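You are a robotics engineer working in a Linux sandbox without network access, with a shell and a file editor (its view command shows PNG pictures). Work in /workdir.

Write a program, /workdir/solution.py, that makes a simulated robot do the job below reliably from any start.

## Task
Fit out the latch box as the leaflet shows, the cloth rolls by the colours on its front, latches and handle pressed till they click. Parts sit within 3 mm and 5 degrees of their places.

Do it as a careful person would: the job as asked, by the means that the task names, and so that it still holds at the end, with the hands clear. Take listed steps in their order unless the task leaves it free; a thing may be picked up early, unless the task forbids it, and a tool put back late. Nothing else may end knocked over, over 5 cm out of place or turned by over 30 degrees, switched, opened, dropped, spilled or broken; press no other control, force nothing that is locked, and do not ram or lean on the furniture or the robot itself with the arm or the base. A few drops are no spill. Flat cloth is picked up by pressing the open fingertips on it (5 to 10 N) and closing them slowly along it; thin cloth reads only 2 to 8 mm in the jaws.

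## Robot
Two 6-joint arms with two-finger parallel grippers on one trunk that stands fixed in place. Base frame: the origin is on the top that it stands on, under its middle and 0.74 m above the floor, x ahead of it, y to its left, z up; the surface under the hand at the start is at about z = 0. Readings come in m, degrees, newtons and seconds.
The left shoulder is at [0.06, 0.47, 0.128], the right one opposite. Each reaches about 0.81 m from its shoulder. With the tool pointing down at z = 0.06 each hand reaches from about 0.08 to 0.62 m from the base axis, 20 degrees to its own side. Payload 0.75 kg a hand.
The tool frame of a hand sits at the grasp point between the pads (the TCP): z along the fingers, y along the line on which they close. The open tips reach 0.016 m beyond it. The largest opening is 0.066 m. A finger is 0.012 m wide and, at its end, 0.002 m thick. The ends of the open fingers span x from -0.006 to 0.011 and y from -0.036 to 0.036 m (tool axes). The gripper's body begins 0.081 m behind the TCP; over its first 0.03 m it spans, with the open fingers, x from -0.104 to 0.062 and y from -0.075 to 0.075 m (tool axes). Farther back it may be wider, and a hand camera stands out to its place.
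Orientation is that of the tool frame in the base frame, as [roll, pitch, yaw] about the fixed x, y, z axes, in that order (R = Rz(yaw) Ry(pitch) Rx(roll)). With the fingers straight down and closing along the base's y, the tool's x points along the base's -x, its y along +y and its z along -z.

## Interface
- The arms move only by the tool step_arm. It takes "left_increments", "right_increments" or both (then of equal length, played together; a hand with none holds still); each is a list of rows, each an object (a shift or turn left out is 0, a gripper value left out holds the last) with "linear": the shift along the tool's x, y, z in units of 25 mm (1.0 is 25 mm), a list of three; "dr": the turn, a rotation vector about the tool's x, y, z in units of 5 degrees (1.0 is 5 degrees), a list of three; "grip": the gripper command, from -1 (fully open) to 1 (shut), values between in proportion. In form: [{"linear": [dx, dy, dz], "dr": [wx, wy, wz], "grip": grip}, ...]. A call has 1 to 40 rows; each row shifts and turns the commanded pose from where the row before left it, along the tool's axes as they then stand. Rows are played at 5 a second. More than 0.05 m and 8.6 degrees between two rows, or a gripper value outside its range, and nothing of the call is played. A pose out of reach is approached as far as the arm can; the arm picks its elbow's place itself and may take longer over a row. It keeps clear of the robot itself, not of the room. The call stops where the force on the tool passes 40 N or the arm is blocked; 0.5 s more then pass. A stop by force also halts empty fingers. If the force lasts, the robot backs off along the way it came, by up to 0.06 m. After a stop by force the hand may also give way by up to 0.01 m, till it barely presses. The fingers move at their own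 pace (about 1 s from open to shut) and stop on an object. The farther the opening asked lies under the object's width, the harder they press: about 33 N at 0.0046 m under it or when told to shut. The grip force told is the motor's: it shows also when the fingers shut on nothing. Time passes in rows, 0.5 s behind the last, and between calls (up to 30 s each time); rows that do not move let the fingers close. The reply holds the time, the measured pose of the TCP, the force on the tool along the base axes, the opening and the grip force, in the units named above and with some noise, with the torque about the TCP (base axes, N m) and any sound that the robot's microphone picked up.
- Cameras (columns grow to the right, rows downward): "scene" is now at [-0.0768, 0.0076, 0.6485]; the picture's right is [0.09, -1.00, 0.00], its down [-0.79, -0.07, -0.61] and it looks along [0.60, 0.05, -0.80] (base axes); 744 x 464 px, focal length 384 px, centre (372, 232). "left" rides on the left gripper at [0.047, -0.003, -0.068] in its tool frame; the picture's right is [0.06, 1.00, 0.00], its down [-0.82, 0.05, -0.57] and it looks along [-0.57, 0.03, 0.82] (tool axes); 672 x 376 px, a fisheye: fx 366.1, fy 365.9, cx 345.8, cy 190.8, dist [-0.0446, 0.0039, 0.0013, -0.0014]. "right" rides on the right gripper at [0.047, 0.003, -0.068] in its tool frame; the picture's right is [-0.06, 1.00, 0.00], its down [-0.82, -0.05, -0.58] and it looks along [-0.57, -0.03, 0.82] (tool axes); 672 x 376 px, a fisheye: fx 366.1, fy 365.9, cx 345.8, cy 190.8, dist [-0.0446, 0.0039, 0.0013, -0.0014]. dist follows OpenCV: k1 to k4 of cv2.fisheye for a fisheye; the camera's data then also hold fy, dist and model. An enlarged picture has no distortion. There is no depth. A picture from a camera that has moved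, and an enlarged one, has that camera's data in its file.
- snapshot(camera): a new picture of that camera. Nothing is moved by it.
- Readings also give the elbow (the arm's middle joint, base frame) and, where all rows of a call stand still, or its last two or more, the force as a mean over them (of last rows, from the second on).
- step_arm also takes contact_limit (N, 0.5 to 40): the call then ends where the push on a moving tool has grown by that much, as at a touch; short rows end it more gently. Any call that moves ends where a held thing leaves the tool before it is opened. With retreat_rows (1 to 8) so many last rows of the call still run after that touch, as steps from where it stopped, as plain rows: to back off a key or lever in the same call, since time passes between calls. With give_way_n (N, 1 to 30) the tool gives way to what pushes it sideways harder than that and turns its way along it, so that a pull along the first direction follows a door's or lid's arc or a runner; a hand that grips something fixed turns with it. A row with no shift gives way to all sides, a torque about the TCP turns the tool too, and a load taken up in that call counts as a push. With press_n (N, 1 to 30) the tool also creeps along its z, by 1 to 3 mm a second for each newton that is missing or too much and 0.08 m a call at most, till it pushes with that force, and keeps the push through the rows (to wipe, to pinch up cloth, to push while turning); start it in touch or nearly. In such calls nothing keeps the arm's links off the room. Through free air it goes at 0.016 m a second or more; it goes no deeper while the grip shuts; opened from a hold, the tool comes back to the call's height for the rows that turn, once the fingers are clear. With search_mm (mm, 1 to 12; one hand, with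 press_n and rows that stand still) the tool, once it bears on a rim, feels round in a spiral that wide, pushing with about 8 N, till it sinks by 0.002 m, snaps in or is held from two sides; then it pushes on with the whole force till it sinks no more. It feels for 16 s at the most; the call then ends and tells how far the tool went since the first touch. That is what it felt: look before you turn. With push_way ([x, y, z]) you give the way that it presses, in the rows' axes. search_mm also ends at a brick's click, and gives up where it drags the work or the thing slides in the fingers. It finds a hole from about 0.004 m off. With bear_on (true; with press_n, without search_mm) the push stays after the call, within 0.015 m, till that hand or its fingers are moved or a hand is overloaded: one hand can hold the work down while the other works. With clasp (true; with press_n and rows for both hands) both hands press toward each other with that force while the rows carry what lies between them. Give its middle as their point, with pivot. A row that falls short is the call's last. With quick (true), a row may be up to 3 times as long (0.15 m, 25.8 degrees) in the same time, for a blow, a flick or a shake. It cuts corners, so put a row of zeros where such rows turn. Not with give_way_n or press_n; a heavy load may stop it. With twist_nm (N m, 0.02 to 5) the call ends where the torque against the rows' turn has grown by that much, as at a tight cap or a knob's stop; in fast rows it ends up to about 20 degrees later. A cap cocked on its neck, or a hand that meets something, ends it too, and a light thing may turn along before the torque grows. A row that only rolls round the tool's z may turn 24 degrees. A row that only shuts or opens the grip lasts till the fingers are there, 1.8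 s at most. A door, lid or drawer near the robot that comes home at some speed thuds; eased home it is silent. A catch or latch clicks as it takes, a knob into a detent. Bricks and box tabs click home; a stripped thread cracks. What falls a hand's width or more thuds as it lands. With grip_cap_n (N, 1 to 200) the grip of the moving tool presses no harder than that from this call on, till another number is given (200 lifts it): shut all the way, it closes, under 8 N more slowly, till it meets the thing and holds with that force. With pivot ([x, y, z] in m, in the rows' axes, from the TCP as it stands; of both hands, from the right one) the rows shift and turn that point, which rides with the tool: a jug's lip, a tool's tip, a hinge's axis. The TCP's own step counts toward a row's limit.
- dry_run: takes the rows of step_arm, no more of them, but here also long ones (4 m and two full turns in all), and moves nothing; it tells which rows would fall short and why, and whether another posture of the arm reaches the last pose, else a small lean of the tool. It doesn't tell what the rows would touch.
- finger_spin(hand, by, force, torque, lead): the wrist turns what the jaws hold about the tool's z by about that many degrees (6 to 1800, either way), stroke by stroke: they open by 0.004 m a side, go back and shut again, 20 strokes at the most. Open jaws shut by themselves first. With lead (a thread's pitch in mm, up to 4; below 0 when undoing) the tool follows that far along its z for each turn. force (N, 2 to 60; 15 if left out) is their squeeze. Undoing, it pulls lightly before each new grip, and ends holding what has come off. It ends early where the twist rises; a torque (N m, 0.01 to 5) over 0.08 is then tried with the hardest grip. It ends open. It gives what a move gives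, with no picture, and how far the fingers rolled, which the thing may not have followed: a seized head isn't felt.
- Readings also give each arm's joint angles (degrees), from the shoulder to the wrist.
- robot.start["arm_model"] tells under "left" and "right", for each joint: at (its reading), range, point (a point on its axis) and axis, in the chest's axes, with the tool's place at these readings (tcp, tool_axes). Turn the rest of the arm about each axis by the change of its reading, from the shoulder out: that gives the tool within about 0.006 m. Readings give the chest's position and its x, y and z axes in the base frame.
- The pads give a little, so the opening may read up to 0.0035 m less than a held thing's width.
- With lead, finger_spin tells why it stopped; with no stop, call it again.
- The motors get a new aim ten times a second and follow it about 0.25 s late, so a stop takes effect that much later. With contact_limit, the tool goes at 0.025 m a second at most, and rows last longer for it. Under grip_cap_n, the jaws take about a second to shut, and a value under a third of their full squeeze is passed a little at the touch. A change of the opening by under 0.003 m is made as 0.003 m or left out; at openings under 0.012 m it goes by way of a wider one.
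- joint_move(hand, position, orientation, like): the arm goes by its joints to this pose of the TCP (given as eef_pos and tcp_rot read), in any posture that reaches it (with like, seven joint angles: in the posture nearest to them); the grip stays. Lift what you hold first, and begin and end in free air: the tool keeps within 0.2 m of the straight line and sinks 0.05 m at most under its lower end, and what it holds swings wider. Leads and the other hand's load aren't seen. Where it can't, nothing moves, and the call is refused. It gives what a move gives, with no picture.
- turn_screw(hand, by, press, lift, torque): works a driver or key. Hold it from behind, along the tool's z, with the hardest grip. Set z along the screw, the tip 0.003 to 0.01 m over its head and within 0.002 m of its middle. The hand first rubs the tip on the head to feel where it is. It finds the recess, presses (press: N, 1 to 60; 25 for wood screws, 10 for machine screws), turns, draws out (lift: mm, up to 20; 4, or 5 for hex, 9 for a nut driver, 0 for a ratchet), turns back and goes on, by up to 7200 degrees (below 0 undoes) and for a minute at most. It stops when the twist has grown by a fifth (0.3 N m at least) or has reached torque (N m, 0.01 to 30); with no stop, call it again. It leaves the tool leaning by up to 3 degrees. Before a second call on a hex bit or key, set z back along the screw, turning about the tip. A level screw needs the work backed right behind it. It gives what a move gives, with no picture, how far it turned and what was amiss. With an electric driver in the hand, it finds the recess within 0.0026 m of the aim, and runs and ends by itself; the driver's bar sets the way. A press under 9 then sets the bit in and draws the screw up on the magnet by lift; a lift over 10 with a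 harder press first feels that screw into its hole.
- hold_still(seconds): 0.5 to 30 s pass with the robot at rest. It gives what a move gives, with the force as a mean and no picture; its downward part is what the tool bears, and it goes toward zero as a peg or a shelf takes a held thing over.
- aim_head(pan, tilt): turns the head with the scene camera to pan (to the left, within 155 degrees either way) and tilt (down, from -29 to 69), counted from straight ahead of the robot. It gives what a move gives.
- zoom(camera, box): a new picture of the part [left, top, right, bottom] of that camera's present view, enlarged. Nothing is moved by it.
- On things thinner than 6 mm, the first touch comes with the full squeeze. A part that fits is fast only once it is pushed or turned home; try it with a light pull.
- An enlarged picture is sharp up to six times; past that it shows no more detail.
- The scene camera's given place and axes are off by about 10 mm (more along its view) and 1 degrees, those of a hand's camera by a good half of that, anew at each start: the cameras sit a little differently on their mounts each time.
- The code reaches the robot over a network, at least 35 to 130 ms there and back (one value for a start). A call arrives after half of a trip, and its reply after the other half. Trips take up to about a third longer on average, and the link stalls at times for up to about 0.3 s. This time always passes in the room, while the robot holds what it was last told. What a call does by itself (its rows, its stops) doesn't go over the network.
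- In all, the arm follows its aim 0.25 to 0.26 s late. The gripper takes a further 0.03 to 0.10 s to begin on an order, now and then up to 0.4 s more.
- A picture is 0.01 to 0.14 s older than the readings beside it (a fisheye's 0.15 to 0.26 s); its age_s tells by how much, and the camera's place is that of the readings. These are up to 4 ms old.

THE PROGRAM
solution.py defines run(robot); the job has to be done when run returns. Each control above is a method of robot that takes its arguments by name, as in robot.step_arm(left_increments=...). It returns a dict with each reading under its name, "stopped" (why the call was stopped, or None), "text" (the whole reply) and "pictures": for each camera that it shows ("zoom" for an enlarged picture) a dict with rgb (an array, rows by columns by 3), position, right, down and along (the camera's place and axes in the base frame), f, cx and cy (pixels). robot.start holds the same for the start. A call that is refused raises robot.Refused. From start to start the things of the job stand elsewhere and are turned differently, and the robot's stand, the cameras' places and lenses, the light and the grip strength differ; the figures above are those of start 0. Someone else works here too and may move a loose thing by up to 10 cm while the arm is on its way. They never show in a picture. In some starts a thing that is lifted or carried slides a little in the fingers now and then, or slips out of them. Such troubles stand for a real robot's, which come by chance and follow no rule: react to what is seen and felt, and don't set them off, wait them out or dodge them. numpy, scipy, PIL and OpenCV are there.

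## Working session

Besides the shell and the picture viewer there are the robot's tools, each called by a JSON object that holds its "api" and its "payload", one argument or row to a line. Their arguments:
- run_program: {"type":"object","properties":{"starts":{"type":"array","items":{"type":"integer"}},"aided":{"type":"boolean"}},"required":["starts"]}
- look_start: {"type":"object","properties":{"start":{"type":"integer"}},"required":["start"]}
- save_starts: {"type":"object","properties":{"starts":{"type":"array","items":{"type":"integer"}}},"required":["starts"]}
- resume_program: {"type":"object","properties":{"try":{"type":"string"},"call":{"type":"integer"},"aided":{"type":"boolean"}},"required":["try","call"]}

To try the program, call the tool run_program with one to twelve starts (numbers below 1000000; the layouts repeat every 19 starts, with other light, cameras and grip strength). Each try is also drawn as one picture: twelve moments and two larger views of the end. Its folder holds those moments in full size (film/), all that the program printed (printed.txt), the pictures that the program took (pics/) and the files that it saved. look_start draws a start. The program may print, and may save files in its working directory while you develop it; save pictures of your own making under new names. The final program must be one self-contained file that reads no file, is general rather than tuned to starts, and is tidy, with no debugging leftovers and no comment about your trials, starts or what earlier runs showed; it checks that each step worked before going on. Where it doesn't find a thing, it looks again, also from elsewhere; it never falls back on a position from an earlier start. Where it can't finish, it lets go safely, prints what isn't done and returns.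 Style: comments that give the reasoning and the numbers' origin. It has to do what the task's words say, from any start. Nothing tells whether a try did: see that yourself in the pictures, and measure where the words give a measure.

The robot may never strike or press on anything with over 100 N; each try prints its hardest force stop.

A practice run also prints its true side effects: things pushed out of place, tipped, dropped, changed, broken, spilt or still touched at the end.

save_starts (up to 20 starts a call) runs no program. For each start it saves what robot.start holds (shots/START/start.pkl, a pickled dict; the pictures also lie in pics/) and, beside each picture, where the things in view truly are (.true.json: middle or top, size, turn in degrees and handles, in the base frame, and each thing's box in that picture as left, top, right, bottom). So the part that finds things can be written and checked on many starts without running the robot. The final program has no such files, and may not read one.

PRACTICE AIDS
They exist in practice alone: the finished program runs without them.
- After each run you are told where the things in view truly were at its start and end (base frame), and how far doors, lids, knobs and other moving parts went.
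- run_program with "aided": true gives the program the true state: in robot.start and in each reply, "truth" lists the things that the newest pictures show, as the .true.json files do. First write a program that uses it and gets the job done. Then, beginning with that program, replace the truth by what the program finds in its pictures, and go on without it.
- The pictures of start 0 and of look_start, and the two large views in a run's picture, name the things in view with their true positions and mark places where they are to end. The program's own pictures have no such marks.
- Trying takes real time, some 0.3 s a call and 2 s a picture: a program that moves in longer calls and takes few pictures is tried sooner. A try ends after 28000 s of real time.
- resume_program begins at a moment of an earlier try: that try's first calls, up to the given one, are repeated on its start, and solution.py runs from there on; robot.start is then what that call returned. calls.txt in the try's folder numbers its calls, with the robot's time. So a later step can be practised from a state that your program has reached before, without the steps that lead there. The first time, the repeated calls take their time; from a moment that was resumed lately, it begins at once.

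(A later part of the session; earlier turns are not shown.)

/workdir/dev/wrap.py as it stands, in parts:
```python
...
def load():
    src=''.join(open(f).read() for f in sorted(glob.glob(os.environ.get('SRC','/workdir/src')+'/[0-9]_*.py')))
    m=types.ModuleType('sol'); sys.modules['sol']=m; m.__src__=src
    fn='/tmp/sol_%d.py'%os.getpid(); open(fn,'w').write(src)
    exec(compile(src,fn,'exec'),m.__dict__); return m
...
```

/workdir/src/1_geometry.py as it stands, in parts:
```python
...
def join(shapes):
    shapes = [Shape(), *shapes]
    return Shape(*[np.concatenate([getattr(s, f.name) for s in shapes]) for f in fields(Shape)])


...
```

View /tmp/m.png

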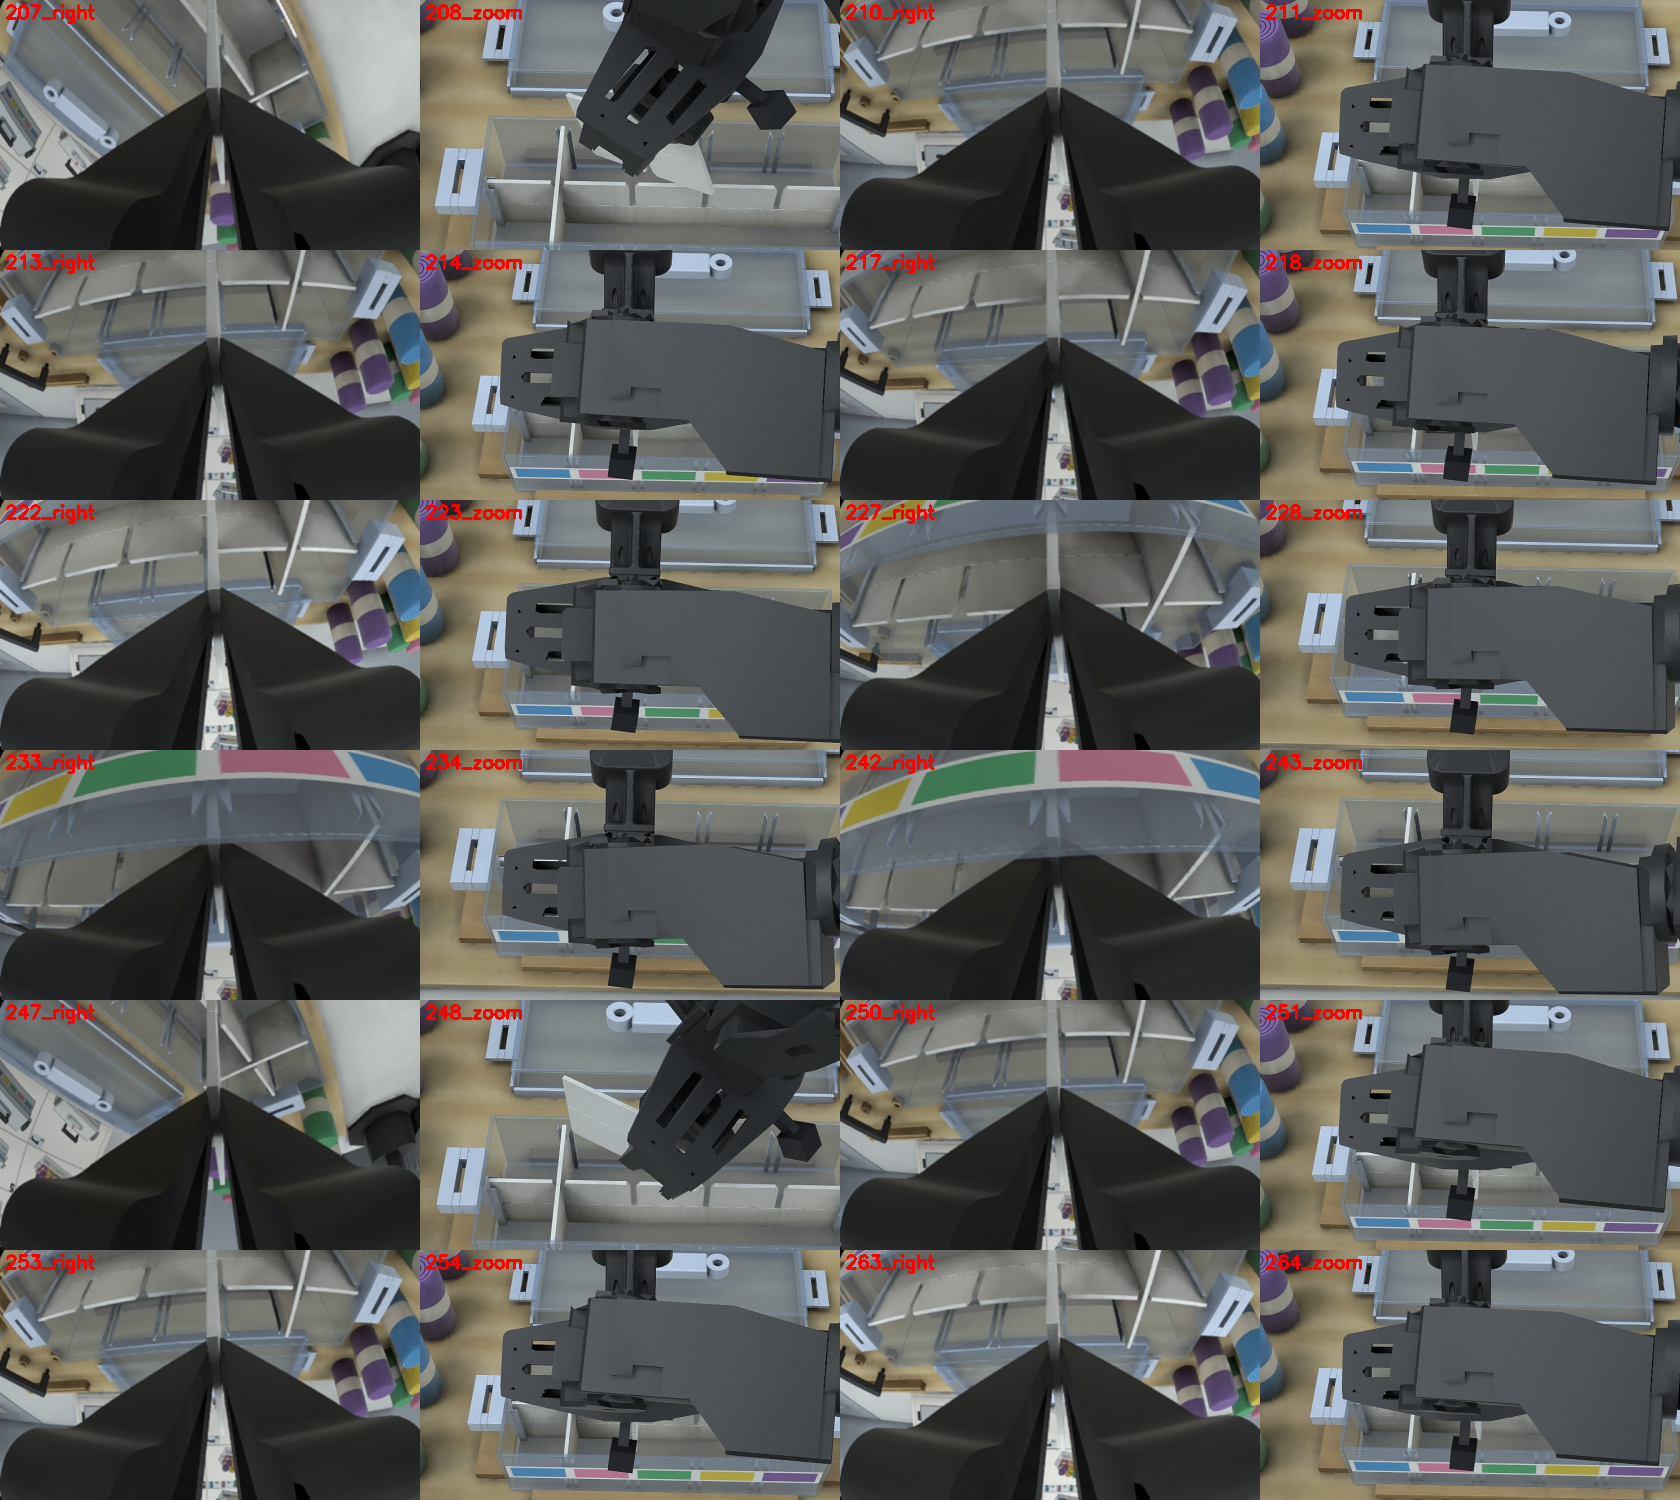

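```bash
cd /workdir/runs/029_start531063 && python - <<'E'
import glob,os,cv2,numpy as np,json
n=lambda f:int(os.path.basename(f).split('_')[0])
F=[f for f in sorted(glob.glob('pics/*.png'),key=n) if 265<=n(f)<=640 and 'zoom' in f]
print(len(F),[n(f) for f in F]); ims=[]
for f in F[:60]:
    im=cv2.resize(cv2.imread(f),(280,170),interpolation=cv2.INTER_AREA); cv2.putText(im,str(n(f)),(5,18),0,.6,(0,0,255),2); ims.append(im)
while len(ims)%6: ims.append(ims[0]*0)
cv2.imwrite('/tmp/m.png',np.vstack([np.hstack(ims[i:i+6]) for i in range(0,len(ims),6)]))
E
```

```text
79 [268, 273, 279, 283, 286, 290, 293, 302, 306, 310, 318, 322, 326, 333, 336, 341, 345, 349, 356, 359, 363, 367, 372, 378, 381, 392, 395, 399, 402, 403, 404, 405, 406, 411, 422, 425, 428, 433, 438, 442, 448, 451, 455, 458, 461, 469, 479, 483, 486, 490, 500, 509, 513, 516, 517, 518, 519, 520, 534, 546, 549, 552, 557, 562, 566, 572, 575, 578, 587, 591, 595, 599, 603, 617, 621, 624, 628, 634, 638]
```

View /tmp/m.png

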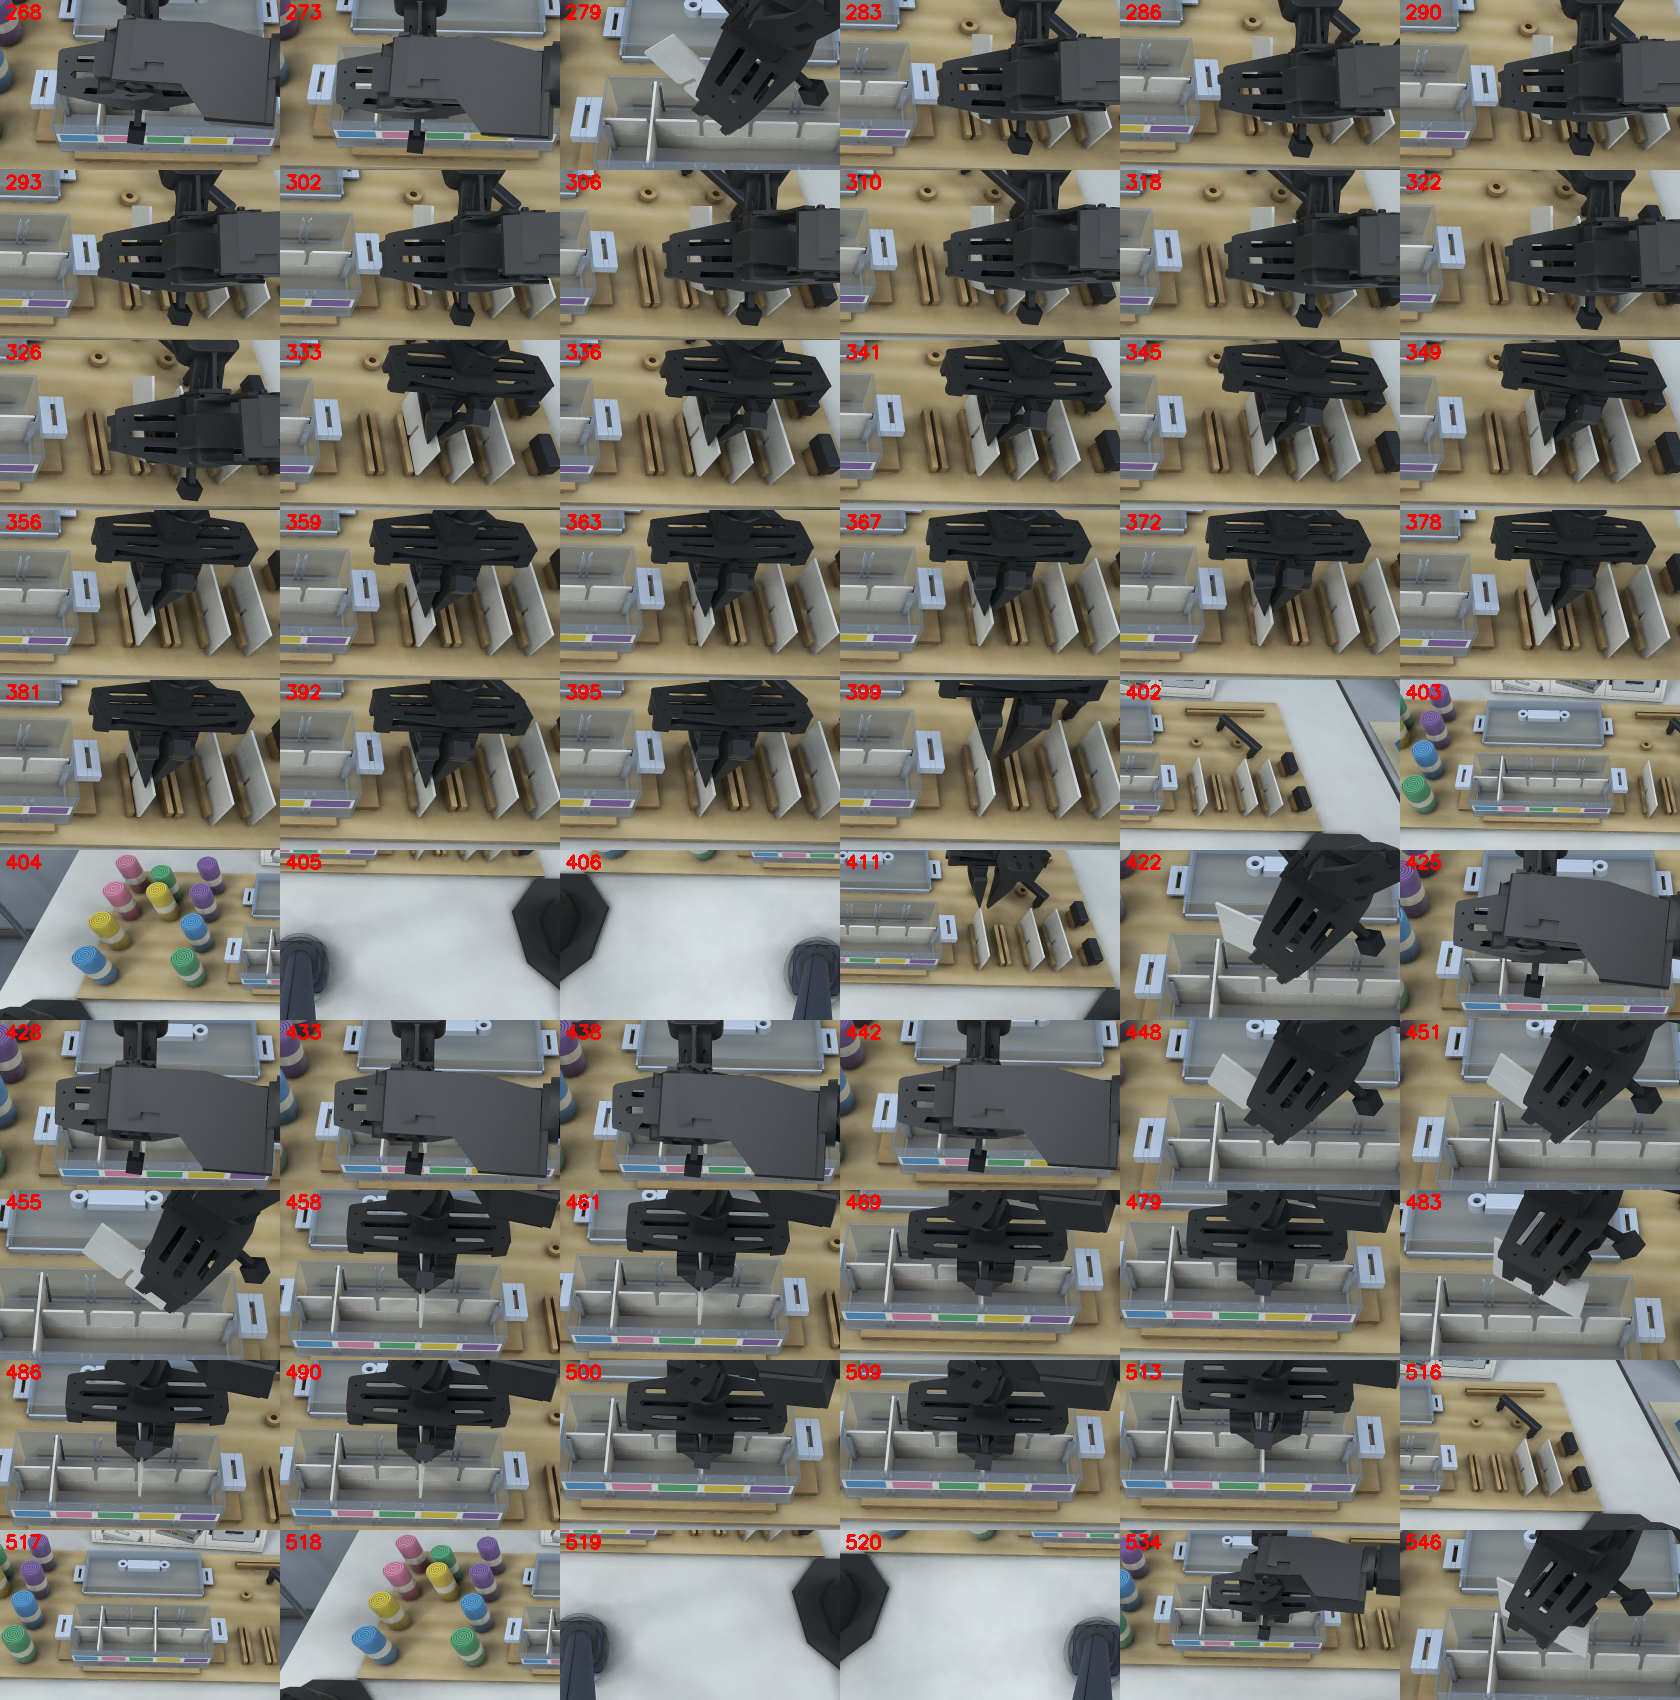

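```bash
cd /workdir && cat runs/029_start531063/pics/210_right.json | head -c 600; echo; cat > /tmp/lean.py <<'E'
import glob,os,json,sys,numpy as np
np.set_printoptions(precision=0,suppress=True,linewidth=200)
n=lambda f:int(os.path.basename(f).split('_')[0])
def tool(f):
    j=json.load(open(f)); s=1 if 'left' in f else -1
    M=np.array([[0.06*s,1,0],[-0.82,0.05*s,-0.575],[-0.57,0.03*s,0.82]]).T; u,_,v=np.linalg.svd(M); M=u@v
    R=np.c_[j['right'],j['down'],j['along']]@M.T
    return np.array(j['position'])*1000-R@[47,-3*s,-68],R
if __name__=='__main__':
  for d in sorted(glob.glob('runs/02[689]_*')):
    out=[]; last=None
    for f in sorted(glob.glob(d+'/pics/*_right.json')+glob.glob(d+'/pics/*_left.json'),key=n):
        if n(f)>(330 if '531063' not in d else 640): break
        p,R=tool(f)
        if p[2]<90 and 170<p[0]<300:
            key=(f.split('_')[-1][0].upper(),int(round(p[1]/50)))
            if key!=last: out.append('%s y%d %+.0f'%(key[0],p[1],np.degrees(np.arctan2(R[0,2],-R[2,2]))))
            last=key
    print(d[5:],int(d.split('start')[1])%19,' | '.join(out))
E
python /tmp/lean.py
```

```text
{"position": [0.1365, 0.0322, 0.198], "right": [0.0412, 0.9974, 0.0588], "down": [0.3745, -0.07, 0.9246], "along": [0.9263, -0.0161, -0.3765], "f": 366.1, "cx": 345.8, "cy": 190.8, "fy": 365.9, "dist": [-0.0446, 0.0039, 0.0013, -0.0014], "model": "fisheye", "age_s": 0.243}
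026_start1481 18 R y-52 +2 | R y-262 +14 | R y19 +15 | R y-308 +1 | R y-32 +3 | R y-354 +1 | R y-83 +2 | R y-402 +1 | R y-133 +3
026_start153658 5 R y38 -2 | R y-168 +11 | R y11 +11 | L y17 +4 | L y119 +4 | R y-212 +11 | R y12 +12 | L y18 +4 | L y68 +8 | R y-257 +11 | R y12 +11 | R y-300 -2
026_start275343 14 R y-2 +1 | R y-207 +13 | R y24 +14 | L y11 +1 | L y62 +2 | R y-251 +13 | R y23 +14 | R y-299 +2 | R y-28 +2 | R y-344 +2 | R y-77 +1
026_start39626 11 R y-46 -1 | R y-255 +12 | R y26 +11 | R y-301 +1 | R y-23 +1 | R y-346 +1 | R y-74 +1 | R y-392 +2 | R y-125 +1
026_start509609 10 R y-50 -1 | R y-260 +11 | R y22 +11 | R y-302 -0 | R y-28 -1 | R y-348 +0 | R y-79 -2 | R y-393 +1 | R y-130 -1
026_start602711 12 R y100 +2 | R y-99 +15 | R y27 +15 | L y13 +0 | L y166 +1 | R y-145 +15 | R y26 +15 | L y12 +0 | L y115 +1 | R y-191 +15 | R y27 +15 | L y13 +0 | L y65 +1
026_start615974 13 R y2 +4 | R y-200 +16 | R y29 +17 | L y21 +3 | L y72 +3 | R y-246 +16 | R y30 +17 | R y-298 +4 | R y-22 +5 | R y-345 +4 | R y-73 +5
026_start696027 0 R y-6 +0 | R y-213 +13 | R y19 +14 | L y14 +1 | L y66 +1 | R y-256 +13 | R y19 +13 | R y-303 +0 | R y-32 +1 | R y-349 +0 | R y-83 +1
026_start800248 6 R y-4 -1 | R y-212 +11 | R y19 +11 | L y14 +1 | L y65 +2 | R y-256 +11 | R y19 +12 | R y-300 -0 | R y-30 -0 | R y-345 -0 | R y-81 -0
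026_start832888 4 R y95 -3 | R y-111 +9 | R y17 +8 | L y20 -3 | L y171 -2 | R y-157 +9 | R y17 +8 | L y19 -2 | L y120 -2 | R y-202 +9 | R y16 +8 | L y19 -3
026_start85488 7 R y-8 -1 | R y-215 +11 | R y15 +11 | L y17 +7 | L y69 +8 | R y-259 +11 | R y14 +12 | R y-302 -1 | R y-35 -0 | R y-347 -1 | R y-86 -0
026_start862892 7 R y-7 -1 | R y-215 +11 | R y14 +12 | L y17 +7 | L y70 +8 | R y-260 +11 | R y15 +11 | R y-302 -1 | R y-34 -1 | R y-348 -1 | R y-85 +0
028_start102952 10 R y-51 -1 | R y-258 +11 | R y20 +11 | R y-302 -0 | R y-28 -1 | R y-349 +0 | R y-80 +0 | R y-392 +1 | R y-130 -0
028_start191624 9 R y-9 +1 | R y-215 +13 | R y16 +14 | L y20 -0 | L y70 +0 | R y-259 +13 | R y17 +15 | R y-306 +1 | R y-36 +2 | R y-351 +1 | R y-87 +2
028_start261181 7 R y-7 -1 | R y-215 +11 | R y14 +13 | L y17 +7 | L y68 +12 | R y-260 +11 | R y15 +12 | R y-303 -1 | R y-34 +0 | R y-348 -1 | R y-85 +3
028_start314807 15 R y-3 -0 | R y-211 +12 | R y18 +12 | L y16 +3 | L y66 +4 | R y-255 +12 | R y18 +12 | R y-301 +0 | R y-32 +0 | R y-346 +0 | R y-82 +0
028_start345299 12 R y99 +3 | R y-100 +15 | R y27 +15 | L y14 -0 | L y167 +0 | R y-146 +15 | R y27 +15 | L y15 -0 | L y117 +0 | R y-190 +15 | R y28 +15 | L y14 -0 | L y66 +1
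028_start51297 16 R y-6 +1 | R y-213 +14 | R y17 +14 | L y26 +1 | L y77 +1 | R y-258 +14 | R y18 +15 | R y-304 +1 | R y-34 +2 | R y-350 +1 | R y-85 +2
028_start572921 14 R y-1 +1 | R y-207 +13 | R y23 +14 | L y11 +2 | L y61 +2 | R y-253 +13 | R y22 +14 | R y-299 +2 | R y-29 +2 | R y-345 +2 | R y-79 +2
028_start708535 6 R y-3 -1 | R y-211 +12 | R y20 +12 | L y13 +1 | L y64 +2 | R y-256 +11 | R y19 +11 | R y-301 -0 | R y-32 -0 | R y-345 -0 | R y-82 +3
028_start804194 0 R y-5 +0 | R y-212 +13 | R y18 +27 | L y12 +1 | L y64 +1 | R y-257 +13 | R y18 +14 | R y-303 +0 | R y-32 +1 | R y-348 +0 | R y-83 +1
028_start887719 1 R y-7 -2 | R y-213 +11 | R y15 +11 | L y15 +3 | L y66 +3 | R y-258 +11 | R y16 +11 | R y-301 -1 | R y-33 -1 | R y-345 -1 | R y-84 -1
029_start192074 3 R y-8 -2 | R y-214 +10 | R y15 +10 | L y21 -3 | L y72 -2 | R y-259 +10 | R y13 +10 | R y-301 -2 | R y-35 -2 | R y-346 -2 | R y-85 -2
029_start309528 18 R y-53 +2 | R y-262 +14 | R y21 +16 | R y-309 +1 | R y-31 +2 | R y-355 +1 | R y-82 +3 | R y-401 +0 | R y-133 +2
029_start531063 13 R y2 +4 | R y-200 +16 | R y29 +17 | L y21 +3 | L y70 +4 | R y-246 +16 | R y33 +32 | R y-241 +28 | R y-210 -9 | R y-22 +4 | R y30 +17 | R y-295 +4 | R y-22 +4
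029_start593904 2 R y-4 +0 | R y-209 +13 | R y20 +15 | L y19 +2 | L y70 +6 | R y-256 +13 | R y20 +13 | R y-300 +1 | R y-30 +1 | R y-345 +1 | R y-81 +1
029_start630937 4 R y93 -3 | R y-113 +8 | R y16 +9 | L y18 -2 | L y172 -2 | R y-156 +9 | R y17 +9 | L y19 -3 | L y121 -2 | R y-201 +9 | R y16 +9
029_start688609 11 R y-46 -0 | R y-255 +12 | R y26 +11 | R y-301 +1 | R y-23 +0 | R y-347 +1 | R y-73 +0 | R y-391 +2 | R y-126 +0 | R y-124 +0
029_start743259 17 R y0 +2 | R y-204 +14 | R y26 +14 | L y21 +3 | L y71 +3 | R y-249 +14 | R y26 +15 | R y-298 +2 | R y-24 +2 | R y-25 +2 | R y-343 +2 | R y-75 +3
029_start859964 5 R y39 -2 | R y-168 +11 | R y10 +12 | L y15 +4 | L y118 +4 | R y-212 +11 | R y9 +12 | L y16 +4 | L y66 +4 | R y-257 +11 | R y10 +12 | R y-300 -2 | R y-40 -1
029_start912692 8 R y-8 -1 | R y-214 +11 | R y15 +13 | L y19 +1 | L y69 +1 | R y-259 +11 | R y15 +12 | R y-304 -0 | R y-35 -0 | R y-348 -0 | R y-86 +0
```

```bash
cd /workdir && cmp solution.py /tmp/solution_028.py && echo same && wc -l solution.py && python -c "import ast;ast.parse(open('solution.py').read());print('parses')" && grep -nE "open\(|np\.load|pickle|truth|imread|imwrite|\.save\(" solution.py | head; ls
```

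```text
same
2227 solution.py
parses
dev
pics
runs
shots
solution.py
src
start0
tools
```

```bash
cd /workdir && grep -niE "start [0-9]|trial|earlier run|last run|debug|TODO|XXX" solution.py | head; ls runs | tail -8; for r in $(ls runs | tail -2); do ls runs/$r | head -30; done
```

```text
1656:            trial = Body(part.shape, part.pose, wider)
1657:            strain = Fit(views, [trial, self.surroundings(part)]).strain
1659:            gain = 0.07 + 1.5 * strain / max(trial.seen, 1)
1660:            if trial.seen > 0.7 * part.seen and trial.match > part.match + gain:
1661:                part.pose, part.match = trial.pose, trial.match
029_start309528
029_start531063
029_start593904
029_start630937
029_start688609
029_start743259
029_start859964
029_start912692
calls.txt
film
film.png
pics
printed.txt
solution.py
calls.txt
film
film.png
pics
printed.txt
solution.py
```

```bash
cd /workdir && for s in 688609 630937; do echo == $s; cat runs/029_start$s/printed.txt | tail -30; done; for d in runs/028_* runs/029_*; do cmp -s $d/solution.py solution.py && echo -n "same " || echo -n "DIFF "; echo "$d: $(tail -1 $d/printed.txt | cut -c1-100)"; done
```

```text
== 688609
Setback: the latch is not seen where it was.
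Setback: the latch is not seen where it was.
The box is fitted out.
== 630937
Setback: the short divider has not been seen clearly.
Setback: the latch is not seen where it was.
The box is fitted out.
same runs/028_start102952: The box is fitted out.
same runs/028_start191624: The box is fitted out.
same runs/028_start261181: The box is fitted out.
same runs/028_start314807: The box is fitted out.
same runs/028_start345299: The box is fitted out.
same runs/028_start51297: The box is fitted out.
same runs/028_start572921: The box is fitted out.
same runs/028_start708535: The box is fitted out.
same runs/028_start804194: The box is fitted out.
same runs/028_start887719: The box is fitted out.
same runs/029_start192074: The box is fitted out.
same runs/029_start309528: The box is fitted out.
same runs/029_start531063: The box is fitted out.
same runs/029_start593904: The box is fitted out.
same runs/029_start630937: The box is fitted out.
same runs/029_start688609: The box is fitted out.
same runs/029_start743259: The box is fitted out.
same runs/029_start859964: The box is fitted out.
same runs/029_start912692: The box is fitted out.
```

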